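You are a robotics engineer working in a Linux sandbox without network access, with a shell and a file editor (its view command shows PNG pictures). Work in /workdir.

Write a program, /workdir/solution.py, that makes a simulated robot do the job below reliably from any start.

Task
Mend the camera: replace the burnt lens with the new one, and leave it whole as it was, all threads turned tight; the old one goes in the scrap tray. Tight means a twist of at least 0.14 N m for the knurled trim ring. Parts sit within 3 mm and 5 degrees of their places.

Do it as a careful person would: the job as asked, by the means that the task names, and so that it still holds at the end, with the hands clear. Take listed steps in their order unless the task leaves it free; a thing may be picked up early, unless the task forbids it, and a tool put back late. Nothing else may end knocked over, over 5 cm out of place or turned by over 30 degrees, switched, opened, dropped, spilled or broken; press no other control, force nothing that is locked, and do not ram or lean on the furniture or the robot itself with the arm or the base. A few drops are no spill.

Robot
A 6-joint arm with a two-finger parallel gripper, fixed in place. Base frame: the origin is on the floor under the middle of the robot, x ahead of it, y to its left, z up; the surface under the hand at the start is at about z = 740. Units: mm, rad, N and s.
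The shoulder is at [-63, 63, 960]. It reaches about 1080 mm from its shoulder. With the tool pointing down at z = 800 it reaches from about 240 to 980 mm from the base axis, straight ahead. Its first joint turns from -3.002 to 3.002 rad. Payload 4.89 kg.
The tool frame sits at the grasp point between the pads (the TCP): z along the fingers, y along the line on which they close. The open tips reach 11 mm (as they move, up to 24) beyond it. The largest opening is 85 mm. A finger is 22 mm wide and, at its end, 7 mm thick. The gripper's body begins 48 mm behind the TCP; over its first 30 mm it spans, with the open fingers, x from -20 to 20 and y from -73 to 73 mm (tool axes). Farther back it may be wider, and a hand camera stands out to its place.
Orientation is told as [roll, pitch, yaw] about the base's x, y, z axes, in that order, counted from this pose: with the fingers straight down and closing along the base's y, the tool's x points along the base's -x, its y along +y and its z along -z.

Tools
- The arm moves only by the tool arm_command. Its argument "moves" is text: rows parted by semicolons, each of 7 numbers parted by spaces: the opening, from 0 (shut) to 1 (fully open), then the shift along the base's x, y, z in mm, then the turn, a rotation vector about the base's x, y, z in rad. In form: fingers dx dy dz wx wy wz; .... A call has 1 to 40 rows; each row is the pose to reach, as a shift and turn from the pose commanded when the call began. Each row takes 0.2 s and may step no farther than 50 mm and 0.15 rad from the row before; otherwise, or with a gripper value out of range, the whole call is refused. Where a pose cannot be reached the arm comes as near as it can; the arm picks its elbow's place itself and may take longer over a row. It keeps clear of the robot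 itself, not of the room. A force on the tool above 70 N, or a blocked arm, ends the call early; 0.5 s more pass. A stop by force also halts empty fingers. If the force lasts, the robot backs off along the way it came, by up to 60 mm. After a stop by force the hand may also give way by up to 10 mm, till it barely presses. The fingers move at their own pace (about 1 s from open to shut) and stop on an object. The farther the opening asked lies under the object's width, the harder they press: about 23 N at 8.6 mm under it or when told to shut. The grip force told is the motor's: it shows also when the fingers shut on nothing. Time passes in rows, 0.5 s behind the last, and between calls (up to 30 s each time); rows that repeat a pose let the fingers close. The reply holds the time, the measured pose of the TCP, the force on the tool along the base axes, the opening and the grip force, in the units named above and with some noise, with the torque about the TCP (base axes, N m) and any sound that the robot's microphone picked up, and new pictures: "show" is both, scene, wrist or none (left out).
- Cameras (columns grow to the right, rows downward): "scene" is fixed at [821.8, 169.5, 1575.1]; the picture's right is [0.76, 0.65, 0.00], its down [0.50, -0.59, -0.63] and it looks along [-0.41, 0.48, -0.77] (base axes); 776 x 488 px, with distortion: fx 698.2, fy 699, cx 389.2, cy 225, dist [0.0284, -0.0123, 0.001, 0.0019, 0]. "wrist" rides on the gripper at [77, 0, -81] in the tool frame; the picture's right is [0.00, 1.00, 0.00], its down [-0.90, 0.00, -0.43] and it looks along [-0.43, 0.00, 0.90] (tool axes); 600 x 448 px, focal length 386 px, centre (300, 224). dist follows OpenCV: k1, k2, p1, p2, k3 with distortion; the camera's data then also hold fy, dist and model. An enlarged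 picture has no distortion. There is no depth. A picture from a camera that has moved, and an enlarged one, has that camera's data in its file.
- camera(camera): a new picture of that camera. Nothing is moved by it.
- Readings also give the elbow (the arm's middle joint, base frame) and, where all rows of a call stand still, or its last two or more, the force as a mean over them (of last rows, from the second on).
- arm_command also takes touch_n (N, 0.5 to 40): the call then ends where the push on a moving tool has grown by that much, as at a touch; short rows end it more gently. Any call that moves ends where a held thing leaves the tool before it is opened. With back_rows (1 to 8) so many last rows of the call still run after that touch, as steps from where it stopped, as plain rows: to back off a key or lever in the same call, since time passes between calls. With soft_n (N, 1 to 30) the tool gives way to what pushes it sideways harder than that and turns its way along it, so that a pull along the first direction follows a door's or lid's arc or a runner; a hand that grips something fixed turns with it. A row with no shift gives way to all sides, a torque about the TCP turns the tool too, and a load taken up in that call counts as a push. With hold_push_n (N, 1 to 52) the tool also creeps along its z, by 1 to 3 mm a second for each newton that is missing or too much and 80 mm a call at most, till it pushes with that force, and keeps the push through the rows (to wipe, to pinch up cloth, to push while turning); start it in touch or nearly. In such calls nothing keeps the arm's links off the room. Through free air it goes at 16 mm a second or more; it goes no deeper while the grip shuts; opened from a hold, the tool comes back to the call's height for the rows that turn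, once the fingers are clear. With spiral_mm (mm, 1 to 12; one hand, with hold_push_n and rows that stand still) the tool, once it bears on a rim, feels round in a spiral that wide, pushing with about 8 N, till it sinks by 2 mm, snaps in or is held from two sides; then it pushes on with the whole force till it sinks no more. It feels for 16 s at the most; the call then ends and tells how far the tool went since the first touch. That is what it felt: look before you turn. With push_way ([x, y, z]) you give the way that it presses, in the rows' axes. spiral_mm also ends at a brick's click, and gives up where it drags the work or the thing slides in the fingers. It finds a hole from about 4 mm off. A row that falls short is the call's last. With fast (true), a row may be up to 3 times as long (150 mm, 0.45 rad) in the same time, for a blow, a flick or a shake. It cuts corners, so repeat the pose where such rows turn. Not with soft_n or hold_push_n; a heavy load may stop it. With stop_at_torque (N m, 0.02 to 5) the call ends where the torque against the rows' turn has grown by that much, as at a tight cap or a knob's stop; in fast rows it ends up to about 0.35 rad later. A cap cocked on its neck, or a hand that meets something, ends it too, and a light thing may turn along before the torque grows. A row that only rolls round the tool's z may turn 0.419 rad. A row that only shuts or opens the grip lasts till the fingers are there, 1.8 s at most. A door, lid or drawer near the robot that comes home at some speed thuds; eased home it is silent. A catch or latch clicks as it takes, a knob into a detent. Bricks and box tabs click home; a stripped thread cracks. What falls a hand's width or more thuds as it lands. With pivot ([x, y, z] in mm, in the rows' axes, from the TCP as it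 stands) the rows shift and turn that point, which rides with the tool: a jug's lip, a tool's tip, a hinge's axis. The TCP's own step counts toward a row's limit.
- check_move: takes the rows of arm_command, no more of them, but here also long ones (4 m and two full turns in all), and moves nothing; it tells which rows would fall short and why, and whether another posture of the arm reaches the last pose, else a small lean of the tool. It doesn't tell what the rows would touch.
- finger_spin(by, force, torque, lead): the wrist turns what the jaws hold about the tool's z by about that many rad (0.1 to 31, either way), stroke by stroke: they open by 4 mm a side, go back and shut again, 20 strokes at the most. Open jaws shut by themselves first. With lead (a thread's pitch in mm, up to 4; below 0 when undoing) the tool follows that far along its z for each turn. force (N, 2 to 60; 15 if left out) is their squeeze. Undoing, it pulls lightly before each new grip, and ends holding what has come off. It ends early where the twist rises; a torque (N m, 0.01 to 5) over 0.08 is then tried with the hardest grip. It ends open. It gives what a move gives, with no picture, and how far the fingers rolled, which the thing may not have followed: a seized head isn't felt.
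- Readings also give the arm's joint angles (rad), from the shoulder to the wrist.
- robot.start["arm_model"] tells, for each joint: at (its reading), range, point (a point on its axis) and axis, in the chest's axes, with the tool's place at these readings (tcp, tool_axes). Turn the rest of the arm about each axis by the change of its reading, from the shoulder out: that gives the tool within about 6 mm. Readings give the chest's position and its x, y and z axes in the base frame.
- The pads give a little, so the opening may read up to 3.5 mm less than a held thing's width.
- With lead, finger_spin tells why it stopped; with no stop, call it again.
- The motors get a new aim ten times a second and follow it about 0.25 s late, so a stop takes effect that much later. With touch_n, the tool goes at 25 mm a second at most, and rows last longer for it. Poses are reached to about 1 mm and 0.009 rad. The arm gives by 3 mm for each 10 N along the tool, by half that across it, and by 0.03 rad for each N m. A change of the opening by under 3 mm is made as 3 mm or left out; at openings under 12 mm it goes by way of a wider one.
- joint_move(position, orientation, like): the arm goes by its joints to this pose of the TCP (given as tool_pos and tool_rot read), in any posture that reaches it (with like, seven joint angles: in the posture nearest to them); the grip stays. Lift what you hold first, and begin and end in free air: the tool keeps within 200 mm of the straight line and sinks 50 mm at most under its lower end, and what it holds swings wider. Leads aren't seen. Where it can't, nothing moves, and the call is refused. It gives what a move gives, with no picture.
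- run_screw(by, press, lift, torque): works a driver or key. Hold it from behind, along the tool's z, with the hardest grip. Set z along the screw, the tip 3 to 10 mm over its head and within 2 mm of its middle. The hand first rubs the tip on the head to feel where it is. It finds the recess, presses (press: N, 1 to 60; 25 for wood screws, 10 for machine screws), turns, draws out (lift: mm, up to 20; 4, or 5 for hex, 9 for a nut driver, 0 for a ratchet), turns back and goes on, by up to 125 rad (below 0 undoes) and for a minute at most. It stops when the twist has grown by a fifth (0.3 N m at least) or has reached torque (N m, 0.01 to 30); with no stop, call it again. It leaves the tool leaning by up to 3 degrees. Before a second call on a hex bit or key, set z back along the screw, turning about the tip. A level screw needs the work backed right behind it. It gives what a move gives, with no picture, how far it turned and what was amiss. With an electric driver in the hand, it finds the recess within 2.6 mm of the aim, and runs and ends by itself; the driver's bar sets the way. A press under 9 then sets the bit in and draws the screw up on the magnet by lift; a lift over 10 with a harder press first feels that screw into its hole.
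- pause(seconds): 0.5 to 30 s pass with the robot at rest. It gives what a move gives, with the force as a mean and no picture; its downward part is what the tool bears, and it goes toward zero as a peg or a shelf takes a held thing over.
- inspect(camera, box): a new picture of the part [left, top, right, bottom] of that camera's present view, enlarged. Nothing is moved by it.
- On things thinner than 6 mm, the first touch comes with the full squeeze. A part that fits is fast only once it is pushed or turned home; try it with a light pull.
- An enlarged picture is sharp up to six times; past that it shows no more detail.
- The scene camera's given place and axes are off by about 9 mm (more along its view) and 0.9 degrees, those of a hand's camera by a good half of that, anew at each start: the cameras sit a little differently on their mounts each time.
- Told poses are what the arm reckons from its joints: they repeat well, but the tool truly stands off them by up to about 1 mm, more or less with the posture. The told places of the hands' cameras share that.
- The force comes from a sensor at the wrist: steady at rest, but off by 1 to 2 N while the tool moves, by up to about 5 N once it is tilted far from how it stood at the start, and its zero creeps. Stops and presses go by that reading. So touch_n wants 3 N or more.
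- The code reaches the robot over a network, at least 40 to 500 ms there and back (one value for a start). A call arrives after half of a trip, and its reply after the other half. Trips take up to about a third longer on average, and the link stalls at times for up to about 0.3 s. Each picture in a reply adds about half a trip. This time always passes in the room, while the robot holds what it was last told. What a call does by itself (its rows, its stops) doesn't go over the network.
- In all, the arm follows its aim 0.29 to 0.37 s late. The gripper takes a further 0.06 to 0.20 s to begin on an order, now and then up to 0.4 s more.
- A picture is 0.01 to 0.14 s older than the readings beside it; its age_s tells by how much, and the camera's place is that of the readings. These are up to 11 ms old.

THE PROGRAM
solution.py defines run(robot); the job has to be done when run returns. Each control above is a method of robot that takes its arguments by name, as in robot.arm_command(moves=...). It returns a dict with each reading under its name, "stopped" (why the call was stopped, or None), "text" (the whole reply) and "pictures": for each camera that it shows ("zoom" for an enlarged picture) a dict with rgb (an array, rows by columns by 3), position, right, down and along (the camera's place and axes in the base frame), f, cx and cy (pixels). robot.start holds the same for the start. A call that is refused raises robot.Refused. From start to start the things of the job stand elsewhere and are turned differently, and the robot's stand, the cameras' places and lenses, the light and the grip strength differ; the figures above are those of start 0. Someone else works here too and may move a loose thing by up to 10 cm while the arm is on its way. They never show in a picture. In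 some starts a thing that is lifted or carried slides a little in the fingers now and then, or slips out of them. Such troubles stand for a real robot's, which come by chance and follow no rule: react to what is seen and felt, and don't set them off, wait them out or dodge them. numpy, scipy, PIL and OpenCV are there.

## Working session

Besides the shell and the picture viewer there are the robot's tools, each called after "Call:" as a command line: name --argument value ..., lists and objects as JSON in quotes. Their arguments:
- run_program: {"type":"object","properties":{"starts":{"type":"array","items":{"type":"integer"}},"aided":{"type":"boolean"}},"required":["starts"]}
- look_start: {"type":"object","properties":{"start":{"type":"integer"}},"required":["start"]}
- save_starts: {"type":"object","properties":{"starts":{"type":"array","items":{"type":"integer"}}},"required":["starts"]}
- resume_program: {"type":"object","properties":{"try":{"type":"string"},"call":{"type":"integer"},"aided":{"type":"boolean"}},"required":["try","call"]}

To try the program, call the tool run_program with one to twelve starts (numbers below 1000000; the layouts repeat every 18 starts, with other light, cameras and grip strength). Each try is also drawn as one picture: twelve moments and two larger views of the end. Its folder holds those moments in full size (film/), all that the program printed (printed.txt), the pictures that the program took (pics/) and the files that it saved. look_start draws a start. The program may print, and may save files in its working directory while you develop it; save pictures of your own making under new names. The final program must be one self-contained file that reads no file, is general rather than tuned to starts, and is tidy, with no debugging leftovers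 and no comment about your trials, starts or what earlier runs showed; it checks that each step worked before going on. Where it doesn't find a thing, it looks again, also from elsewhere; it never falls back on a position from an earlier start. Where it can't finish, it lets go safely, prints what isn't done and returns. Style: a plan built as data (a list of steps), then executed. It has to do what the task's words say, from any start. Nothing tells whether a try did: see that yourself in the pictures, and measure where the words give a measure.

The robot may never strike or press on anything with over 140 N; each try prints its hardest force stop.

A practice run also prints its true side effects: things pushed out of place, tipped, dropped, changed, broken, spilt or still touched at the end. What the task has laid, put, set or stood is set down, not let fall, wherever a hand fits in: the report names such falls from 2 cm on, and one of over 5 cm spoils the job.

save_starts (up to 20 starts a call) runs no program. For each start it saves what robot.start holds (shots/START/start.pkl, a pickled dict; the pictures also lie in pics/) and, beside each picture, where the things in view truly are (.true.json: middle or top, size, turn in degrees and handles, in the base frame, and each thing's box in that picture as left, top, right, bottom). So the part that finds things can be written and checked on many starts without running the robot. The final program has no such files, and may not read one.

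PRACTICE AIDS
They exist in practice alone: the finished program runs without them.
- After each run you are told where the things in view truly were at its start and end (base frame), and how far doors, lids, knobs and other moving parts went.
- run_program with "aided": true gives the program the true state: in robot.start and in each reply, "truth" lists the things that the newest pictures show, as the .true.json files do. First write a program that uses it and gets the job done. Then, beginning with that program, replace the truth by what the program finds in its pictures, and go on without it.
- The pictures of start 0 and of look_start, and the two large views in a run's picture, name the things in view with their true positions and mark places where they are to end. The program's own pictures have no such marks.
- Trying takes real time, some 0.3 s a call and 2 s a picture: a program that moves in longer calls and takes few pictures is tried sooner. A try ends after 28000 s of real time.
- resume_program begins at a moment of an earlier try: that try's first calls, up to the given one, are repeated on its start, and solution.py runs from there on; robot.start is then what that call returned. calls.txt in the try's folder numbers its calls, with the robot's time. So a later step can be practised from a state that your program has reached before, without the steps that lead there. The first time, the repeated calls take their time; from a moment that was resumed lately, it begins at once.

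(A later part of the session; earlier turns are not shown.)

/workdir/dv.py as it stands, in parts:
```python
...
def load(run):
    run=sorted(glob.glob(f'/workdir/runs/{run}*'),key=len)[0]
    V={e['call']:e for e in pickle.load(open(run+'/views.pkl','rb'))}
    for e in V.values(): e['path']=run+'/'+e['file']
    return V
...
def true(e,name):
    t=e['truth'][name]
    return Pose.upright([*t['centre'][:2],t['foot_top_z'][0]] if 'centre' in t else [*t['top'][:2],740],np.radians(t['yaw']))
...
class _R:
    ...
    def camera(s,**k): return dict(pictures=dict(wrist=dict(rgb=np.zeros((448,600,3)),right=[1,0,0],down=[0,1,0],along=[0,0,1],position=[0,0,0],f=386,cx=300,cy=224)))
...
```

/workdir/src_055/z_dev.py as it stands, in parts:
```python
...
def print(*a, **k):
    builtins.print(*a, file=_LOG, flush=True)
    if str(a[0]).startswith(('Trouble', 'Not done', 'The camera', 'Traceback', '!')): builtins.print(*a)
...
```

```bash
cd /workdir && cat src/b_arm.py; sed -n 140,457p runs/055_start3009/calls.txt | awk '{printf "%s:%s:%s  ", $1,$2,substr($4,1,5)}' | fold -w 200; ls runs/055_start3009/pics | wc -l
```

```text
# ---------------------------------------------------------------- the arm

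class Trouble(Exception):
    """A step has not worked out and is to be tried afresh."""


class Arm:
    """Moves to poses in the base frame.  `aim` is the commanded roll, pitch and unwrapped yaw."""

    def __init__(self, robot):
        self.robot = robot
        self.opening = FULL_OPENING
        self.gripping = False
        self.note(robot.start)
        self.take_aim()

    def note(self, reply):
        self.reply, self.gap = reply, float(reply["opening"])
        self.position = np.array(reply["tool_pos"], float)
        self.tool = tool_pose(self.position, reply["tool_rot"])

    def take_aim(self):
        joints = self.reply["joint angles"]
        wound = joints[0] - joints[-1]
        self.aim = np.array(self.reply["tool_rot"], float)
        self.aim[2] = wound + wrap(self.aim[2] - wound)

    def row(self, shift, turn):
        rotation = Rotation.from_euler("xyz", self.aim + turn) * Rotation.from_euler("xyz", self.aim).inv()
        return " ".join(f"{value:.4f}" for value in (self.opening / FULL_OPENING, *shift, *rotation.as_rotvec()))

    def follow(self, path, touch=None):
        """Runs through some (shift, turn) and rests at the last.  Tells whether a touch has stopped the tool."""
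        moves = ";".join(self.row(*step) for step in path + path[-1:])
        self.note(self.robot.arm_command(moves=moves, **({"touch_n": touch} if touch else {})))
        stop, turn = self.reply["stopped"], path[-1][1]
        self.aim = self.aim + turn
        fell_short = np.abs(wrap(self.aim - self.reply["tool_rot"])).max() > 0.04
        if fell_short or (stop and np.abs(turn).max() > 0.01):
            self.take_aim()
        if self.gripping and not self.holds():
            raise Trouble("the part has slipped out of the fingers")
        if stop and "as was asked" not in stop:
            raise Trouble(stop)
        return bool(stop)

    def move(self, position=None, aim=None, pace=35.0, touch=None):
        """Goes in a straight line, `pace` mm a row.  Tells whether the tool was stopped by a touch."""
        while True:
            shift = np.zeros(3) if position is None else position - self.position
            turn = np.zeros(3) if aim is None else aim - self.aim
            count = int(np.ceil(max(1, np.linalg.norm(shift) / pace, np.abs(turn).sum() / 0.14)))
            shares = np.arange(1, min(count, 20 if turn.any() else 38) + 1) / count
            touched = self.follow([(share * shift, share * turn) for share in shares], touch)
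            if touched or len(shares) == count:
                return touched

    def holds(self):
        return self.gap > 5 and self.reply["grip_force"] > 2

    def go(self, position=None, aim=None, pace=35.0, touch=None):
        """A move through free air."""
        if self.move(position, aim, pace, touch):
            raise Trouble("the hand has touched something on its way")

    def settle(self, position, tolerance):
        """Brings the tool right over a point, with little hops: at rest the joints don't follow small changes."""
        for _ in range(7):
            miss = apart(position, self.position)
            if miss < tolerance:
                return
            shift = at_height(position - self.position, 0) * min(0.5 + miss / 8, 1, 30 / miss)
            self.follow([(shift + rise * UP, np.zeros(3)) for rise in (3, 2, 1, 0)], touch=8)

    def lower(self, position, pace, touch, leg=100.0, back=UP):
        """Feels its way down a line, steering back to it after each leg.  Tells whether it touched."""
        distance = (self.position - position) @ back
        stops = np.linspace(distance, 0, int(np.ceil(max(1, distance / leg))) + 1)[1:]
        return any(self.move(position + left * back, pace=pace, touch=touch) for left in stops)

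    def set_fingers(self, opening):
        self.opening, self.gripping = opening, False
        self.move()

    def spin(self, **options):
        self.note(self.robot.finger_spin(**options))
        self.take_aim()
        return self.reply["stopped"] or ""

    def reaches(self, position, aim):
        reply = self.robot.check_move(moves=self.row(position - self.position, aim - self.aim))
        return "would fall short" not in reply["text"]


class WristCamera:
    """Takes views that are corrected by the calibration and leave out what the fingers hide."""

    def __init__(self, arm):
        self.arm, self.fix = arm, np.zeros(6)
        self.blank = View(arm.robot.camera(camera="wrist")["pictures"]["wrist"])
        self.mount = arm.tool.relative(self.blank.told)

    def view(self, picture, margin):
        view = View(picture, self.fix)
        view.cover_fingers(self.arm.tool, self.arm.gap, margin)
        return view

    def wide(self, margin=3.0):
        return self.view(self.arm.robot.camera(camera="wrist")["pictures"]["wrist"], margin)

    def close_up(self, point, radius, margin=0.0):
        self.blank.told = self.arm.tool.carry(self.mount)
        self.blank.correct(self.fix)
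        reply = self.arm.robot.inspect(camera="wrist", box=self.blank.box(point, radius))
        return self.view(reply["pictures"]["zoom"], margin)
140:272.5:inspe  141:275.3:arm_c  142:277.0:arm_c  143:280.3:arm_c  144:280.4:inspe  145:285.4:arm_c  146:287.1:arm_c  147:287.2:inspe  148:290.6:arm_c  149:290.7:inspe  150:291.9:arm_c  151:291.9:ins
pe  152:294.0:arm_c  153:295.4:arm_c  154:297.1:arm_c  155:298.8:arm_c  156:298.9:inspe  157:300.9:arm_c  158:302.8:arm_c  159:304.3:arm_c  160:306.2:arm_c  161:306.3:inspe  162:308.0:arm_c  163:310.3
:arm_c  164:310.4:inspe  165:312.5:arm_c  166:312.6:inspe  167:315.0:arm_c  168:316.9:arm_c  169:318.4:arm_c  170:320.1:arm_c  171:320.2:inspe  172:321.5:arm_c  173:321.5:inspe  174:323.2:arm_c  175:3
25.4:arm_c  176:328.1:arm_c  177:328.2:inspe  178:331.2:arm_c  179:331.2:check  180:332.9:arm_c  181:334.6:arm_c  182:334.7:camer  183:337.7:inspe  184:339.6:arm_c  185:341.0:arm_c  186:342.9:arm_c  1
87:343.0:inspe  188:344.1:arm_c  189:345.0:arm_c  190:345.9:arm_c  191:346.8:arm_c  192:347.7:arm_c  193:348.6:arm_c  194:349.7:arm_c  195:351.0:arm_c  196:352.5:arm_c  197:354.2:arm_c  198:356.1:arm_
c  199:358.2:arm_c  200:360.8:arm_c  201:363.6:arm_c  202:364.6:arm_c  203:365.4:arm_c  204:366.4:arm_c  205:367.3:arm_c  206:368.2:arm_c  207:369.1:arm_c  208:371.0:arm_c  209:372.8:arm_c  210:374.5:
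arm_c  211:375.7:arm_c  212:376.6:arm_c  213:378.1:arm_c  214:378.2:inspe  215:379.5:arm_c  216:381.3:arm_c  217:382.6:arm_c  218:382.7:inspe  219:383.7:arm_c  220:384.6:arm_c  221:385.5:arm_c  222:38
6.4:arm_c  223:387.3:arm_c  224:388.2:arm_c  225:389.1:arm_c  226:390.4:arm_c  227:392.1:arm_c  228:394.0:arm_c  229:396.1:arm_c  230:397.0:arm_c  231:397.9:arm_c  232:398.9:arm_c  233:399.8:arm_c  23
4:400.7:arm_c  235:401.6:arm_c  236:402.5:arm_c  237:404.0:arm_c  238:405.5:arm_c  239:406.6:arm_c  240:408.3:arm_c  241:410.0:arm_c  242:410.1:inspe  243:411.3:arm_c  244:413.1:arm_c  245:414.5:arm_c
  246:414.6:inspe  247:415.7:arm_c  248:416.6:arm_c  249:417.5:arm_c  250:418.4:arm_c  251:419.3:arm_c  252:420.2:arm_c  253:421.2:arm_c  254:422.5:arm_c  255:424.2:arm_c  256:426.3:arm_c  257:428.6:a
rm_c  258:429.7:arm_c  259:430.6:arm_c  260:431.5:arm_c  261:433.4:arm_c  262:434.3:arm_c  263:436.1:arm_c  264:438.0:arm_c  265:439.6:arm_c  266:441.3:arm_c  267:442.6:arm_c  268:443.5:arm_c  269:445
.4:arm_c  270:445.5:inspe  271:446.7:arm_c  272:448.8:arm_c  273:450.1:arm_c  274:450.2:inspe  275:451.3:arm_c  276:452.2:arm_c  277:453.1:arm_c  278:454.0:arm_c  279:454.9:arm_c  280:455.8:arm_c  281
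:456.7:arm_c  282:458.0:arm_c  283:459.7:arm_c  284:461.8:arm_c  285:464.3:arm_c  286:465.2:arm_c  287:467.0:arm_c  288:468.9:arm_c  289:470.6:arm_c  290:472.5:arm_c  291:474.3:arm_c  292:476.2:arm_c 
 293:477.8:arm_c  294:479.7:arm_c  295:480.9:arm_c  296:481.8:arm_c  297:484.0:arm_c  298:484.1:inspe  299:485.4:arm_c  300:487.3:arm_c  301:488.6:arm_c  302:488.6:inspe  303:489.8:arm_c  304:490.7:ar
m_c  305:491.6:arm_c  306:492.5:arm_c  307:493.5:arm_c  308:494.4:arm_c  309:495.3:arm_c  310:496.6:arm_c  311:498.3:arm_c  312:500.3:arm_c  313:502.4:arm_c  314:503.3:arm_c  315:504.2:arm_c  316:505.
1:arm_c  317:506.0:arm_c  318:507.0:arm_c  319:507.9:arm_c  320:509.8:arm_c  321:511.6:arm_c  322:513.2:arm_c  323:514.5:arm_c  324:515.4:arm_c  325:517.3:arm_c  326:517.4:inspe  327:518.6:arm_c  328:
520.7:arm_c  329:522.0:arm_c  330:522.1:inspe  331:523.3:arm_c  332:524.2:arm_c  333:525.2:arm_c  334:526.1:arm_c  335:527.0:arm_c  336:527.9:arm_c  337:528.8:arm_c  338:530.3:arm_c  339:532.2:arm_c  
340:534.3:arm_c  341:537.0:arm_c  342:538.9:arm_c  343:539.8:arm_c  344:541.6:arm_c  345:543.5:arm_c  346:544.4:arm_c  347:546.1:arm_c  348:547.8:arm_c  349:549.5:arm_c  350:551.8:arm_c  351:551.9:ins
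pe  352:553.4:arm_c  353:555.3:arm_c  354:555.4:inspe  355:556.7:arm_c  356:558.4:arm_c  357:559.9:arm_c  358:560.0:inspe  359:562.0:arm_c  360:563.7:arm_c  361:567.0:arm_c  362:568.7:arm_c  363:570.4
:arm_c  364:572.1:arm_c  365:573.8:arm_c  366:575.5:arm_c  367:577.2:arm_c  368:578.9:arm_c  369:582.4:arm_c  370:584.0:arm_c  371:585.3:arm_c  372:585.3:inspe  373:586.6:arm_c  374:587.7:arm_c  375:5
87.8:inspe  376:589.5:arm_c  377:591.9:arm_c  378:593.4:arm_c  379:593.5:inspe  380:595.6:arm_c  381:598.0:arm_c  382:600.0:arm_c  383:602.4:arm_c  384:604.5:arm_c  385:604.6:inspe  386:606.5:arm_c  3
87:609.6:arm_c  388:609.7:inspe  389:611.5:arm_c  390:613.5:arm_c  391:613.5:inspe  392:615.4:arm_c  393:617.1:arm_c  394:618.8:arm_c  395:620.5:arm_c  396:622.2:arm_c  397:624.0:arm_c  398:625.7:arm_
c  399:629.0:arm_c  400:630.7:arm_c  401:632.4:arm_c  402:634.1:arm_c  403:635.8:arm_c  404:637.5:arm_c  405:639.2:arm_c  406:640.5:arm_c  407:642.0:arm_c  408:644.1:arm_c  409:644.2:inspe  410:645.5:
arm_c  411:645.5:inspe  412:647.0:arm_c  413:649.0:arm_c  414:652.3:arm_c  415:652.4:inspe  416:654.8:arm_c  417:656.9:arm_c  418:658.4:arm_c  419:660.5:arm_c  420:660.6:inspe  421:663.0:arm_c  422:66
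5.5:arm_c  423:665.6:inspe  424:668.4:arm_c  425:670.7:arm_c  426:670.8:inspe  427:673.0:arm_c  428:674.7:arm_c  429:676.4:arm_c  430:678.1:arm_c  431:681.4:arm_c  432:683.8:arm_c  433:685.3:arm_c  43
4:687.0:arm_c  435:687.1:inspe  436:688.3:arm_c  437:689.6:arm_c  438:690.7:arm_c  439:690.8:inspe  440:693.1:arm_c  441:695.2:arm_c  442:697.3:arm_c  443:699.4:arm_c  444:701.1:arm_c  445:764.2:finge
  446:765.5:arm_c  447:767.6:arm_c  448:769.1:arm_c  449:769.2:inspe  450:770.5:arm_c  451:770.5:check  452:771.6:arm_c  453:773.3:arm_c  454:773.4:inspe  455:773.9:inspe  456:775.1:check  457:776.6:a
rm_c  168
```

View /workdir/runs/055_start3009/film.png

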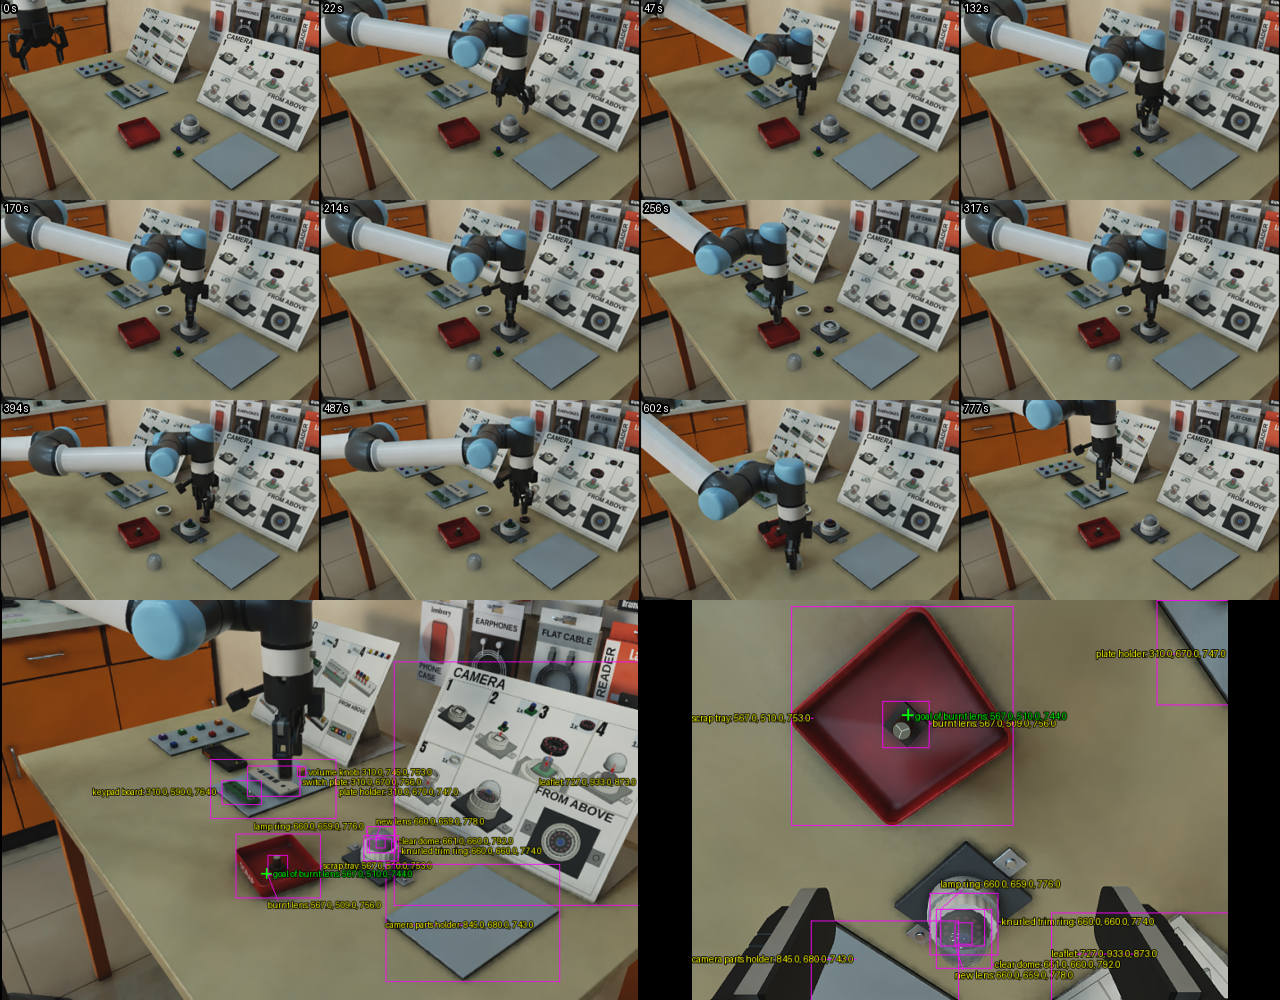

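```bash
cd /workdir && cat > solution.py <<'E'
def run(robot):
    print(robot.start["text"])
    for t in robot.start.get("truth") or []:
        print(t)
    r = robot.camera(camera="scene")
    for t in r.get("truth") or []:
        if "lamp" in str(t.get("name")): print(t)
E
ls runs/055_start3009/pics | tr '\n' ' ' | fold -w 200
```

```text
000_scene.json 000_scene.png 000_wrist.json 000_wrist.png 001_wrist.json 001_wrist.png 002_scene.json 002_scene.png 006_wrist.json 006_wrist.png 007_zoom.json 007_zoom.png 010_zoom.json 010_zoom.png 0
13_zoom.json 013_zoom.png 015_zoom.json 015_zoom.png 019_zoom.json 019_zoom.png 022_zoom.json 022_zoom.png 026_wrist.json 026_wrist.png 027_zoom.json 027_zoom.png 028_zoom.json 028_zoom.png 032_wrist.
json 032_wrist.png 035_wrist.json 035_wrist.png 039_wrist.json 039_wrist.png 043_wrist.json 043_wrist.png 052_zoom.json 052_zoom.png 063_zoom.json 063_zoom.png 068_wrist.json 068_wrist.png 069_zoom.js
on 069_zoom.png 076_zoom.json 076_zoom.png 081_zoom.json 081_zoom.png 089_zoom.json 089_zoom.png 093_wrist.json 093_wrist.png 094_zoom.json 094_zoom.png 102_zoom.json 102_zoom.png 106_zoom.json 106_zo
om.png 120_zoom.json 120_zoom.png 124_wrist.json 124_wrist.png 125_zoom.json 125_zoom.png 132_zoom.json 132_zoom.png 136_zoom.json 136_zoom.png 143_zoom.json 143_zoom.png 147_zoom.json 147_zoom.png 15
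0_zoom.json 150_zoom.png 156_zoom.json 156_zoom.png 162_zoom.json 162_zoom.png 163_zoom.json 163_zoom.png 167_zoom.json 167_zoom.png 171_zoom.json 171_zoom.png 173_zoom.json 173_zoom.png 175_zoom.json
 175_zoom.png 180_zoom.json 180_zoom.png 186_zoom.json 186_zoom.png 189_zoom.json 189_zoom.png 191_zoom.json 191_zoom.png 197_zoom.json 197_zoom.png 199_zoom.json 199_zoom.png 203_zoom.json 203_zoom.p
ng 209_wrist.json 209_wrist.png 210_zoom.json 210_zoom.png 214_zoom.json 214_zoom.png 243_zoom.json 243_zoom.png 247_zoom.json 247_zoom.png 272_zoom.json 272_zoom.png 276_zoom.json 276_zoom.png 302_zo
om.json 302_zoom.png 306_zoom.json 306_zoom.png 331_zoom.json 331_zoom.png 336_zoom.json 336_zoom.png 361_zoom.json 361_zoom.png 365_zoom.json 365_zoom.png 387_zoom.json 387_zoom.png 390_zoom.json 390
_zoom.png 394_zoom.json 394_zoom.png 409_zoom.json 409_zoom.png 412_zoom.json 412_zoom.png 416_zoom.json 416_zoom.png 423_zoom.json 423_zoom.png 426_zoom.json 426_zoom.png 429_zoom.json 429_zoom.png 4
48_zoom.json 448_zoom.png 450_zoom.json 450_zoom.png 454_zoom.json 454_zoom.png 459_zoom.json 459_zoom.png 462_zoom.json 462_zoom.png 466_zoom.json 466_zoom.png 475_zoom.json 475_zoom.png 479_zoom.jso
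n 479_zoom.png 490_zoom.json 490_zoom.png 495_zoom.json 495_zoom.png 496_zoom.json 496_zoom.png 
```

Call:
resume_program --try "055_start3009" --call 211 --aided true

```text
start 3009: the program ran to its end; ended at 376 s after 1 calls; force stops 0; side effects: none; picture: runs/056_start3009/film.png
truly, at the start (base frame, mm): new lens middle [723.0, 554.0, 752.0], turned -93.0 degrees; lamp ring middle [660.0, 660.0, 776.0], turned 0.0 degrees; clear dome middle [660.0, 660.0, 792.0], turned 0.0 degrees; knurled trim ring middle [660.0, 660.0, 774.0], turned 0.0 degrees; burnt lens middle [660.0, 660.0, 778.0], turned 0.0 degrees; wdc scrap top [567.0, 510.0, 744.0], turned -9.0 degrees; scrap tray middle [567.0, 510.0, 753.0], turned -9.0 degrees; keypad board middle [310.0, 590.0, 764.0], turned 0.0 degrees
truly, at the end (base frame, mm): new lens middle [661.0, 660.0, 778.0], turned -90.0 degrees; lamp ring middle [642.0, 751.0, 744.0], turned 29.0 degrees; clear dome middle [718.0, 466.0, 760.0], turned 0.0 degrees; knurled trim ring middle [505.0, 666.0, 747.0], turned 15.0 degrees; burnt lens middle [567.0, 509.0, 756.0], turned 0.0 degrees; wdc scrap top [567.0, 510.0, 744.0], turned -9.0 degrees; leaflet middle [727.0, 933.0, 873.0], turned 3.0 degrees; camera parts holder middle [845.0, 680.0, 743.0], turned 0.0 degrees; scrap tray middle [567.0, 510.0, 753.0], turned -9.0 degrees; volume knob middle [310.0, 745.0, 753.0], turned 0.0 degrees; switch plate middle [310.0, 670.0, 756.0], turned 0.0 degrees; plate holder middle [310.0, 670.0, 747.0], turned 0.0 degrees; keypad board middle [310.0, 590.0, 764.0], turned 0.0 degrees; cable pack middle [640.0, 1154.0, 988.0], turned 0.0 degrees
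time_s: 375.7
tool_pos: [641.2, 750.4, 792.0]
tool_rot: [-0.003, -0.106, 0.984]
force: [0.2, 0.4, 0.6]
mean force: [0.19, 0.31, 0.7]
torque: [-0.07, 0.02, 0.0]
opening: 52.4
grip_force: 0.2
joint angles: [0.764, 1.461, 0.0, 0.072, 1.637, 1.552, -0.218]
elbow: [360.0, 298.1, 1007.0]
joints allow a turn about the tool's z of: [0.0, 0.0]
chest position: [-0.1, -0.2, 960.1]
chest axes: [[1.0, 0.0, 0.0], [0.0, 1.0, 0.0], [0.0, 0.0, 1.0]]
{'name': 'new lens', 'centre': [661.0, 660.0, 778.0], 'size': [24.0, 24.0, 24.0], 'yaw': -90.0, 'tilt': 0, 'foot_top_z': [766.0, 790.0]}
{'name': 'lamp ring', 'centre': [642.0, 751.0, 744.0], 'size': [38.0, 38.0, 8.0], 'yaw': 29.0, 'tilt': 0, 'foot_top_z': [740.0, 748.0]}
{'name': 'clear dome', 'centre': [718.0, 466.0, 760.0], 'size': [51.0, 51.0, 40.0], 'yaw': 0.0, 'tilt': 0, 'foot_top_z': [740.0, 779.0]}
{'name': 'knurled trim ring', 'centre': [505.0, 666.0, 747.0], 'size': [59.0, 59.0, 14.0], 'yaw': 15.0, 'tilt': 0, 'foot_top_z': [740.0, 754.0]}
{'name': 'burnt lens', 'centre': [567.0, 509.0, 756.0], 'size': [24.0, 24.0, 24.0], 'yaw': 0.0, 'tilt': 0, 'foot_top_z': [744.0, 768.0]}
{'name': 'wdc scrap', 'top': [567.0, 510.0, 744.0], 'size': [114.0, 104.0], 'yaw': -9.0}
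{'name': 'leaflet', 'centre': [727.0, 933.0, 873.0], 'size': [420.0, 193.0, 265.0], 'yaw': 3.0, 'tilt': 0, 'foot_top_z': [740.0, 1005.0]}
{'name': 'camera parts holder', 'centre': [845.0, 680.0, 743.0], 'size': [150.0, 220.0, 6.0], 'yaw': 0.0, 'tilt': 0, 'foot_top_z': [740.0, 746.0]}
{'name': 'scrap tray', 'centre': [567.0, 510.0, 753.0], 'size': [120.0, 110.0, 26.0], 'yaw': -9.0, 'tilt': 0, 'foot_top_z': [740.0, 766.0]}
{'name': 'volume knob', 'centre': [310.0, 745.0, 753.0], 'size': [20.0, 20.0, 15.0], 'yaw': 0.0, 'tilt': 0, 'foot_top_z': [746.0, 761.0]}
{'name': 'switch plate', 'centre': [310.0, 670.0, 756.0], 'size': [130.0, 50.0, 5.0], 'yaw': 0.0, 'tilt': 0, 'foot_top_z': [754.0, 759.0]}
{'name': 'plate holder', 'centre': [310.0, 670.0, 747.0], 'size': [160.0, 220.0, 14.0], 'yaw': 0.0, 'tilt': 0, 'foot_top_z': [740.0, 754.0]}
{'name': 'keypad board', 'centre': [310.0, 590.0, 764.0], 'size': [110.0, 30.0, 20.0], 'yaw': 0.0, 'tilt': 0, 'foot_top_z': [754.0, 774.0]}
{'name': 'cable pack', 'centre': [640.0, 1154.0, 988.0], 'size': [125.0, 25.0, 220.0], 'yaw': 0.0, 'tilt': 0, 'foot_top_z': [878.0, 1098.0]}
{'name': 'lamp ring', 'centre': [642.0, 751.0, 744.0], 'size': [38.0, 38.0, 8.0], 'yaw': 29.0, 'tilt': 0, 'foot_top_z': [740.0, 748.0]}
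```

```bash
cd /workdir && cat runs/055_start3007/printed.txt; grep -n finger_spin runs/055_start3007/calls.txt; wc -l runs/055_start3007/calls.txt; for s in 3000 3001 3002 3003 3004 3005 3006 3007 3008 3009 3010 3011; do echo -n "$s: "; awk '/finger_spin/{printf "%s:%.0f ", $1, $2-p} {p=$2}' runs/055_start$s/calls.txt; echo; done
python3 - <<'E'
import glob, json, numpy as np
rows=[]
for f in sorted(glob.glob('shots/*/pics/*scene.true.json')+glob.glob('shots/*/*scene.true.json')):
    d=json.load(open(f))
    th=d if isinstance(d,list) else d.get('things',d)
    o={}
    for t in th:
        if t['name'] in('new lens','scrap tray','lamp ring'):
            c=t.get('centre'); o[t['name']]=(c[0],c[1],round(float(np.hypot(c[0],c[1]))))
    print(f.split('/')[1],o)
E
```

```text
The camera is mended.
49:49 138.0 s finger_spin
265:265 536.6 s finger_spin
277 runs/055_start3007/calls.txt
3000: 49:68 280:62 
3001: 52:68 271:61 
3002: 50:65 265:60 
3003: 49:66 266:61 
3004: 49:68 272:61 
3005: 56:68 280:62 
3006: 51:66 274:60 
3007: 49:68 265:63 
3008: 50:69 280:63 
3009: 49:67 445:63 
3010: 52:67 259:61 
3011: 49:68 298:62 
0 {'new lens': (515.0, 496.0, 715), 'lamp ring': (610.0, 660.0, 899)}
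1 {'new lens': (495.0, 491.0, 697), 'lamp ring': (510.0, 660.0, 834), 'scrap tray': (340.0, 710.0, 787)}
10 {'new lens': (564.0, 591.0, 817), 'lamp ring': (610.0, 660.0, 899), 'scrap tray': (444.0, 588.0, 737)}
11 {'new lens': (404.0, 533.0, 669), 'lamp ring': (560.0, 660.0, 866)}
12 {'new lens': (448.0, 565.0, 721), 'lamp ring': (610.0, 660.0, 899)}
13 {'new lens': (479.0, 511.0, 700), 'lamp ring': (610.0, 660.0, 899)}
14 {'new lens': (456.0, 645.0, 790), 'lamp ring': (560.0, 760.0, 944)}
15 {'new lens': (517.0, 519.0, 733), 'lamp ring': (610.0, 660.0, 899), 'scrap tray': (468.0, 677.0, 823)}
16 {'new lens': (728.0, 528.0, 899), 'lamp ring': (660.0, 660.0, 933), 'scrap tray': (503.0, 694.0, 857)}
17 {'new lens': (353.0, 602.0, 698), 'lamp ring': (510.0, 660.0, 834), 'scrap tray': (340.0, 710.0, 787)}
2 {'new lens': (490.0, 611.0, 783), 'lamp ring': (510.0, 710.0, 874), 'scrap tray': (373.0, 632.0, 734)}
3 {'new lens': (723.0, 554.0, 911), 'lamp ring': (660.0, 660.0, 933)}
4 {'new lens': (480.0, 579.0, 752), 'lamp ring': (610.0, 660.0, 899), 'scrap tray': (440.0, 710.0, 835)}
5 {'new lens': (482.0, 611.0, 778), 'lamp ring': (560.0, 710.0, 904)}
6 {'new lens': (487.0, 571.0, 750), 'lamp ring': (560.0, 660.0, 866)}
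7 {'new lens': (500.0, 754.0, 905), 'lamp ring': (510.0, 660.0, 834), 'scrap tray': (340.0, 710.0, 787)}
8 {'new lens': (492.0, 746.0, 894), 'lamp ring': (610.0, 660.0, 899), 'scrap tray': (463.0, 513.0, 691)}
9 {'new lens': (597.0, 494.0, 775), 'lamp ring': (610.0, 660.0, 899)}
```

```bash
cd /workdir && cat > solution.py <<'E'
def show(robot, tag):
    r = robot.camera(camera="scene")
    print(tag, [(t["name"], t["centre"], t["yaw"], t.get("tilt")) for t in r["truth"] if "trim" in t["name"] or "dome" in t["name"] or "lamp" in t["name"]])
def run(robot):
    print(robot.start["text"])
    show(robot, "now")
    r = robot.finger_spin(by=3, force=20, lead=1.5, torque=0.35)
    print(r["text"])
    show(robot, "after more")
E
grep -n "THREAD_PITCH\s*=\|TIGHTENING_TORQUE\s*=" src/a_vision.py; sed -n 1,60p src/a_vision.py
```

```text
21:TIGHTENING_TORQUE = 0.35
22:THREAD_PITCH = 1.5
"""Replaces the burnt lens of a dome camera and puts the camera together again.

Parts are found by fitting their outlines to the edges in the pictures.  The wrist camera is
first calibrated on the camera's base, which is bolted to the bench.  Units: mm, rad, N.
"""
from dataclasses import dataclass
from functools import partial
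from itertools import product
from typing import Callable

import cv2
import numpy as np
from scipy import ndimage
from scipy.spatial import cKDTree
from scipy.spatial.transform import Rotation

UP = np.array([0.0, 0.0, 1.0])
FINGERS_DOWN = np.diag([-1.0, 1.0, -1.0])
FULL_OPENING = 85.0
BENCH_HEIGHT = 740.0        # roughly; the bench is felt for its exact height
TIGHTENING_TORQUE = 0.35
THREAD_PITCH = 1.5
TRAY_FLOOR = 4.0
FALLEN = 0.7                # a part that tilts more than this has fallen over
MOST_LEAN = 1.22            # of the hand, low over the bench, with its camera uppermost
LEAN_TURNS = (-1.2, -0.9, -0.6, 0, 0.6, 0.9, 1.2)   # from straight outward; farther round, the wrist sinks too low
SEARCH_PATTERN = [(0, 0), (0, 0), (-0.6, 0), (0.6, 0), (0, 0.6), (0, -0.6), (-1.2, 0), (1.2, 0), (-0.8, 0.8),
                  (0.8, -0.8), (-0.8, -0.8), (0.8, 0.8), (-2, 0), (2, 0)]


# ---------------------------------------------------------------- geometry

def unit(v):
    return v / np.maximum(np.linalg.norm(v, axis=-1, keepdims=True), 1e-9)


def heading(angle):
    return np.array([np.cos(angle), np.sin(angle), 0.0])


def at_height(point, z):
    return np.array([point[0], point[1], z], float)


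def apart(a, b):
    """Level distance between points."""
    return np.linalg.norm(np.asarray(a)[..., :2] - np.asarray(b)[..., :2], axis=-1)


def wrap(angle, period=2 * np.pi):
    return (angle + period / 2) % period - period / 2


def grid(radius, pace):
    """Level offsets that fill a square."""
    steps = np.arange(-np.floor(radius / pace), np.floor(radius / pace) + 1) * pace
    return np.array([[x, y, 0.0] for x in steps for y in steps])


def tip_reach(opening):
```

Call:
resume_program --try "055_start3007" --call 265 --aided true

```text
start 3007: the program ran to its end; ended at 549 s after 3 calls; force stops 0; side effects: none; picture: runs/057_start3007/film.png
truly, at the start (base frame, mm): new lens middle [494.0, 491.0, 752.0], turned -85.0 degrees; lamp ring middle [510.0, 660.0, 776.0], turned 0.0 degrees; clear dome middle [510.0, 660.0, 792.0], turned 0.0 degrees; knurled trim ring middle [510.0, 660.0, 774.0], turned 0.0 degrees; burnt lens middle [510.0, 660.0, 778.0], turned 0.0 degrees; wdc scrap top [340.0, 710.0, 744.0], turned 0.0 degrees
truly, at the end (base frame, mm): new lens middle [510.0, 660.0, 778.0], turned -90.0 degrees; lamp ring middle [510.0, 661.0, 776.0], turned 0.0 degrees; clear dome middle [510.0, 660.0, 792.0], turned -1.0 degrees; knurled trim ring middle [510.0, 660.0, 774.0], turned -46.0 degrees; burnt lens middle [339.0, 709.0, 756.0], turned 0.0 degrees; scrap tray middle [340.0, 710.0, 753.0], turned 0.0 degrees; camera parts holder middle [695.0, 680.0, 743.0], turned 0.0 degrees; leaflet middle [573.0, 938.0, 873.0], turned -2.0 degrees; switch plate middle [160.0, 670.0, 756.0], turned 0.0 degrees; plate holder middle [160.0, 670.0, 747.0], turned 0.0 degrees; volume knob middle [160.0, 745.0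, 753.0], turned 0.0 degrees
time_s: 536.6
tool_pos: [509.8, 659.9, 790.6]
tool_rot: [0.009, -0.011, 0.792]
force: [-0.9, 0.3, -0.9]
mean force: [-0.9, 0.34, -1.03]
torque: [-0.02, -0.13, 0.01]
opening: 72.8
grip_force: 0.1
joint angles: [0.801, 0.923, 0.0, 1.138, 2.072, 1.562, 0.01]
elbow: [291.0, 248.1, 1216.0]
chest position: [-0.1, 0.0, 960.0]
chest axes: [[1.0, 0.0, 0.0], [0.0, 1.0, 0.0], [0.0, 0.0, 1.0]]
fingers rolled: 13.125
strokes: 7
stopped: the twist at the wrist rose to the torque asked for
now [('lamp ring', [510.0, 661.0, 776.0], 0.0, 0), ('clear dome', [510.0, 660.0, 792.0], -1.0, 0), ('knurled trim ring', [510.0, 660.0, 774.0], -48.0, 0)]
time_s: 549.3
tool_pos: [509.4, 659.7, 790.7]
tool_rot: [0.005, -0.01, 0.722]
force: [-0.2, -0.1, 0.0]
mean force: [-0.3, -0.06, -0.15]
torque: [0.03, -0.03, 0.03]
opening: 72.8
grip_force: 0.0
joint angles: [0.803, 0.922, 0.0, 1.14, 2.072, 1.566, 0.079]
elbow: [290.1, 247.9, 1217.0]
chest position: [-0.1, 0.0, 960.0]
chest axes: [[1.0, 0.0, 0.0], [0.0, 1.0, 0.0], [0.0, 0.0, 1.0]]
fingers rolled: 0.0
strokes: 2
stopped: the twist at the wrist rose to the torque asked for
after more [('lamp ring', [510.0, 661.0, 776.0], 0.0, 0), ('clear dome', [510.0, 660.0, 792.0], -1.0, 0), ('knurled trim ring', [510.0, 660.0, 774.0], -46.0, 0)]
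```

```bash
cd /workdir && cat > solution.py <<'E'
def show(robot, tag):
    r = robot.camera(camera="scene")
    print(tag, [(t["name"], t["centre"], t["yaw"], t.get("tilt"), t.get("foot_top_z")) for t in r["truth"] if "trim" in t["name"]], r["tool_pos"], r["tool_rot"])
def run(robot):
    show(robot, "now")
    for k in range(12):
        r = robot.finger_spin(by=1.5, force=20, lead=1.5, torque=0.35)
        print(r.get("fingers rolled"), r["stopped"])
        show(robot, "after")
        if r["stopped"]:
            break
E
```

```text
(no output)
```

Call:
resume_program --try "055_start3007" --call 264 --aided true

```text
start 3007: the program crashed; ended at 474 s after 1 calls; force stops 0; side effects: none; picture: runs/058_start3007/film.png
truly, at the start (base frame, mm): new lens middle [494.0, 491.0, 752.0], turned -85.0 degrees; lamp ring middle [510.0, 660.0, 776.0], turned 0.0 degrees; clear dome middle [510.0, 660.0, 792.0], turned 0.0 degrees; knurled trim ring middle [510.0, 660.0, 774.0], turned 0.0 degrees; burnt lens middle [510.0, 660.0, 778.0], turned 0.0 degrees; wdc scrap top [340.0, 710.0, 744.0], turned 0.0 degrees
truly, at the end (base frame, mm): new lens middle [510.0, 660.0, 778.0], turned -90.0 degrees; lamp ring middle [510.0, 661.0, 776.0], turned 0.0 degrees; clear dome middle [510.0, 661.0, 792.0], turned -1.0 degrees; knurled trim ring middle [510.0, 660.0, 777.0], turned 0.0 degrees; burnt lens middle [339.0, 709.0, 756.0], turned 0.0 degrees; scrap tray middle [340.0, 710.0, 753.0], turned 0.0 degrees; camera parts holder middle [695.0, 680.0, 743.0], turned 0.0 degrees; leaflet middle [573.0, 938.0, 873.0], turned -2.0 degrees; switch plate middle [160.0, 670.0, 756.0], turned 0.0 degrees; plate holder middle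 [160.0, 670.0, 747.0], turned 0.0 degrees; volume knob middle [160.0, 745.0, 753.0], turned 0.0 degrees
Traceback (most recent call last):
  File "solution.py", line 5, in run
    show(robot, "now")
    ~~~~^^^^^^^^^^^^^^
  File "solution.py", line 3, in show
    print(tag, [(t["name"], t["centre"], t["yaw"], t.get("tilt"), t.get("foot_top_z")) for t in r["truth"] if "trim" in t["name"]], r["tool_pos"], r["tool_rot"])
                                                                                                                                    ~^^^^^^^^^^^^
KeyError: 'tool_pos'
```

Call:
resume_program --try "055_start3006" --call 273 --aided true

```text
start 3006: the program crashed; ended at 579 s after 1 calls; force stops 0; side effects: none; picture: runs/059_start3006/film.png
truly, at the start (base frame, mm): new lens middle [515.0, 496.0, 752.0], turned -35.0 degrees; lamp ring middle [610.0, 660.0, 776.0], turned 0.0 degrees; clear dome middle [610.0, 660.0, 792.0], turned 0.0 degrees; knurled trim ring middle [610.0, 660.0, 774.0], turned 0.0 degrees; burnt lens middle [610.0, 660.0, 778.0], turned 0.0 degrees; wdc scrap top [440.0, 710.0, 744.0], turned 0.0 degrees
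truly, at the end (base frame, mm): new lens middle [610.0, 660.0, 778.0], turned -90.0 degrees; lamp ring middle [610.0, 660.0, 776.0], turned 0.0 degrees; clear dome middle [610.0, 660.0, 792.0], turned -1.0 degrees; knurled trim ring middle [610.0, 660.0, 777.0], turned 1.0 degrees; burnt lens middle [440.0, 709.0, 756.0], turned 0.0 degrees; wdc scrap top [440.0, 710.0, 744.0], turned 0.0 degrees; scrap tray middle [440.0, 710.0, 753.0], turned 0.0 degrees; camera parts holder middle [795.0, 680.0, 743.0], turned 0.0 degrees; leaflet middle [569.0, 926.0, 873.0], turned -6.0 degrees; switch plate middle [260.0, 670.0, 756.0], turned 0.0 degrees; plate holder middle [260.0, 670.0, 747.0], turned 0.0 degrees; keypad board middle [260.0, 590.0, 764.0], turned 0.0 degrees; volume knob middle [260.0, 745.0, 753.0], turned 0.0 degrees
Traceback (most recent call last):
  File "solution.py", line 5, in run
    show(robot, "now")
    ~~~~^^^^^^^^^^^^^^
  File "solution.py", line 3, in show
    print(tag, [(t["name"], t["centre"], t["yaw"], t.get("tilt"), t.get("foot_top_z")) for t in r["truth"] if "trim" in t["name"]], r["tool_pos"], r["tool_rot"])
                                                                                                                                    ~^^^^^^^^^^^^
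KeyError: 'tool_pos'
```

```bash
cd /workdir && cat > solution.py <<'E'
def show(robot, tag):
    r = robot.camera(camera="scene")
    print(tag, [(t["centre"], t["yaw"], t.get("tilt"), t.get("foot_top_z")) for t in r["truth"] if "trim" in t["name"]])
def run(robot):
    show(robot, "now")
    print(robot.start["tool_pos"], robot.start["tool_rot"], robot.start["opening"])
    for k in range(12):
        r = robot.finger_spin(by=1.9, force=20, lead=1.5, torque=0.35)
        show(robot, f'{r.get("fingers rolled")} {r["stopped"]} {r["tool_pos"]}')
        if r["stopped"]:
            break
E
```

```text
(no output)
```

Call:
resume_program --try "055_start3007" --call 264 --aided true

```text
start 3007: the program ran to its end; ended at 614 s after 15 calls; force stops 0; side effects: none; picture: runs/060_start3007/film.png
truly, at the start (base frame, mm): new lens middle [494.0, 491.0, 752.0], turned -85.0 degrees; lamp ring middle [510.0, 660.0, 776.0], turned 0.0 degrees; clear dome middle [510.0, 660.0, 792.0], turned 0.0 degrees; knurled trim ring middle [510.0, 660.0, 774.0], turned 0.0 degrees; burnt lens middle [510.0, 660.0, 778.0], turned 0.0 degrees; wdc scrap top [340.0, 710.0, 744.0], turned 0.0 degrees
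truly, at the end (base frame, mm): new lens middle [510.0, 660.0, 778.0], turned -90.0 degrees; lamp ring middle [510.0, 661.0, 776.0], turned 0.0 degrees; clear dome middle [510.0, 660.0, 792.0], turned -1.0 degrees; knurled trim ring middle [510.0, 660.0, 774.0], turned -33.0 degrees; burnt lens middle [339.0, 709.0, 756.0], turned 0.0 degrees; scrap tray middle [340.0, 710.0, 753.0], turned 0.0 degrees; camera parts holder middle [695.0, 680.0, 743.0], turned 0.0 degrees; leaflet middle [573.0, 938.0, 873.0], turned -2.0 degrees; switch plate middle [160.0, 670.0, 756.0], turned 0.0 degrees; plate holder middle [160.0, 670.0, 747.0], turned 0.0 degrees; volume knob middle [160.0, 745.0, 753.0], turned 0.0 degrees
now [([510.0, 660.0, 777.0], 0.0, 0, [770.0, 784.0])]
[510.3, 659.3, 790.4] [0.002, 0.0, 0.92] 71.2
1.902 None [509.7, 660.3, 790.4] [([510.0, 660.0, 776.0], -110.0, 0, [769.0, 783.0])]
1.902 None [509.8, 660.4, 790.4] [([510.0, 660.0, 776.0], 141.0, 0, [769.0, 783.0])]
1.902 None [509.8, 660.3, 790.5] [([510.0, 660.0, 775.0], 32.0, 0, [768.0, 782.0])]
1.902 None [509.8, 660.2, 790.7] [([510.0, 660.0, 775.0], -76.0, 0, [768.0, 782.0])]
1.902 None [509.8, 660.2, 790.9] [([510.0, 660.0, 774.0], 175.0, 0, [767.0, 781.0])]
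1.902 None [509.8, 660.0, 791.0] [([510.0, 660.0, 774.0], 66.0, 0, [767.0, 781.0])]
1.152 the twist at the wrist rose to the torque asked for [509.7, 660.1, 791.1] [([510.0, 660.0, 774.0], -33.0, 0, [767.0, 781.0])]
```

Call:
resume_program --try "055_start3006" --call 273 --aided true

```text
start 3006: the program ran to its end; ended at 719 s after 15 calls; force stops 0; side effects: none; picture: runs/061_start3006/film.png
truly, at the start (base frame, mm): new lens middle [515.0, 496.0, 752.0], turned -35.0 degrees; lamp ring middle [610.0, 660.0, 776.0], turned 0.0 degrees; clear dome middle [610.0, 660.0, 792.0], turned 0.0 degrees; knurled trim ring middle [610.0, 660.0, 774.0], turned 0.0 degrees; burnt lens middle [610.0, 660.0, 778.0], turned 0.0 degrees; wdc scrap top [440.0, 710.0, 744.0], turned 0.0 degrees
truly, at the end (base frame, mm): new lens middle [610.0, 660.0, 778.0], turned -90.0 degrees; lamp ring middle [610.0, 660.0, 776.0], turned 0.0 degrees; clear dome middle [610.0, 660.0, 792.0], turned -1.0 degrees; knurled trim ring middle [610.0, 660.0, 774.0], turned 1.0 degrees; burnt lens middle [440.0, 709.0, 756.0], turned 0.0 degrees; wdc scrap top [440.0, 710.0, 744.0], turned 0.0 degrees; scrap tray middle [440.0, 710.0, 753.0], turned 0.0 degrees; camera parts holder middle [795.0, 680.0, 743.0], turned 0.0 degrees; leaflet middle [569.0, 926.0, 873.0], turned -6.0 degrees; switch plate middle [260.0, 670.0, 756.0], turned 0.0 degrees; plate holder middle [260.0, 670.0, 747.0], turned 0.0 degrees; keypad board middle [260.0, 590.0, 764.0], turned 0.0 degrees; volume knob middle [260.0, 745.0, 753.0], turned 0.0 degrees
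now [([610.0, 660.0, 777.0], 1.0, 0, [770.0, 784.0])]
[610.3, 660.4, 790.5] [0.0, 0.002, 0.825] 71.9
1.902 None [610.5, 659.7, 790.2] [([610.0, 660.0, 776.0], -108.0, 0, [769.0, 783.0])]
1.902 None [610.2, 659.9, 790.2] [([610.0, 660.0, 776.0], 143.0, 0, [769.0, 783.0])]
1.902 None [610.2, 660.0, 790.0] [([610.0, 660.0, 775.0], 34.0, 0, [768.0, 782.0])]
1.902 None [610.2, 660.2, 790.1] [([610.0, 660.0, 775.0], -75.0, 0, [768.0, 782.0])]
1.902 None [610.2, 660.2, 790.2] [([610.0, 660.0, 774.0], 176.0, 0, [767.0, 781.0])]
1.902 None [610.3, 660.1, 790.3] [([610.0, 660.0, 774.0], 68.0, 0, [767.0, 781.0])]
1.257 the twist at the wrist rose to the torque asked for [610.2, 660.1, 790.4] [([610.0, 660.0, 774.0], 1.0, 0, [767.0, 781.0])]
```

```bash
cd /workdir && cat > solution.py <<'E'
def show(robot, tag):
    r = robot.camera(camera="scene")
    print(tag, [(t["centre"], t["yaw"], t.get("tilt"), t.get("foot_top_z")) for t in r["truth"] if "trim" in t["name"]])
def run(robot):
    r = robot.finger_spin(by=11.4, force=20, lead=1.5, torque=0.35)
    show(robot, f'{r.get("fingers rolled")} {r["stopped"]} {r["tool_pos"]}')
    for tq in (0.06, 0.1, 0.15, 0.2, 0.25, 0.3, 0.35, 0.35):
        r = robot.finger_spin(by=3, force=20, lead=1.5, torque=tq)
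        show(robot, f'{tq} {r.get("fingers rolled")} {r.get("strokes")} {r["stopped"]} {r.get("sound")}')
E
```

```text
(no output)
```

Call:
resume_program --try "055_start3007" --call 264 --aided true

```text
start 3007: the program ran to its end; ended at 633 s after 18 calls; force stops 0; side effects: none; picture: runs/062_start3007/film.png
truly, at the start (base frame, mm): new lens middle [494.0, 491.0, 752.0], turned -85.0 degrees; lamp ring middle [510.0, 660.0, 776.0], turned 0.0 degrees; clear dome middle [510.0, 660.0, 792.0], turned 0.0 degrees; knurled trim ring middle [510.0, 660.0, 774.0], turned 0.0 degrees; burnt lens middle [510.0, 660.0, 778.0], turned 0.0 degrees; wdc scrap top [340.0, 710.0, 744.0], turned 0.0 degrees
truly, at the end (base frame, mm): new lens middle [510.0, 660.0, 778.0], turned -90.0 degrees; lamp ring middle [510.0, 661.0, 776.0], turned 0.0 degrees; clear dome middle [510.0, 660.0, 792.0], turned -1.0 degrees; knurled trim ring middle [510.0, 660.0, 774.0], turned -47.0 degrees; burnt lens middle [339.0, 709.0, 756.0], turned 0.0 degrees; scrap tray middle [340.0, 710.0, 753.0], turned 0.0 degrees; camera parts holder middle [695.0, 680.0, 743.0], turned 0.0 degrees; leaflet middle [573.0, 938.0, 873.0], turned -2.0 degrees; switch plate middle [160.0, 670.0, 756.0], turned 0.0 degrees; plate holder middle [160.0, 670.0, 747.0], turned 0.0 degrees; volume knob middle [160.0, 745.0, 753.0], turned 0.0 degrees
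11.397 None [509.6, 660.3, 789.5] [([510.0, 660.0, 774.0], 65.0, 0, [767.0, 781.0])]
0.06 1.03 3 the twist at the wrist rose to the torque asked for None [([510.0, 660.0, 774.0], -27.0, 0, [767.0, 781.0])]
0.1 0.017 2 the twist at the wrist rose to the torque asked for None [([510.0, 660.0, 774.0], -35.0, 0, [767.0, 781.0])]
0.15 0.0 2 the twist at the wrist rose to the torque asked for None [([510.0, 660.0, 774.0], -38.0, 0, [767.0, 781.0])]
0.2 0.0 2 the twist at the wrist rose to the torque asked for None [([510.0, 660.0, 774.0], -43.0, 0, [767.0, 781.0])]
0.25 0.0 2 the twist at the wrist rose to the torque asked for None [([510.0, 660.0, 774.0], -48.0, 0, [767.0, 781.0])]
0.3 0.0 2 the twist at the wrist rose to the torque asked for None [([510.0, 660.0, 774.0], -48.0, 0, [767.0, 781.0])]
0.35 0.0 2 the twist at the wrist rose to the torque asked for None [([510.0, 660.0, 774.0], -47.0, 0, [767.0, 781.0])]
0.35 0.0 2 the twist at the wrist rose to the torque asked for None [([510.0, 660.0, 774.0], -47.0, 0, [767.0, 781.0])]
```

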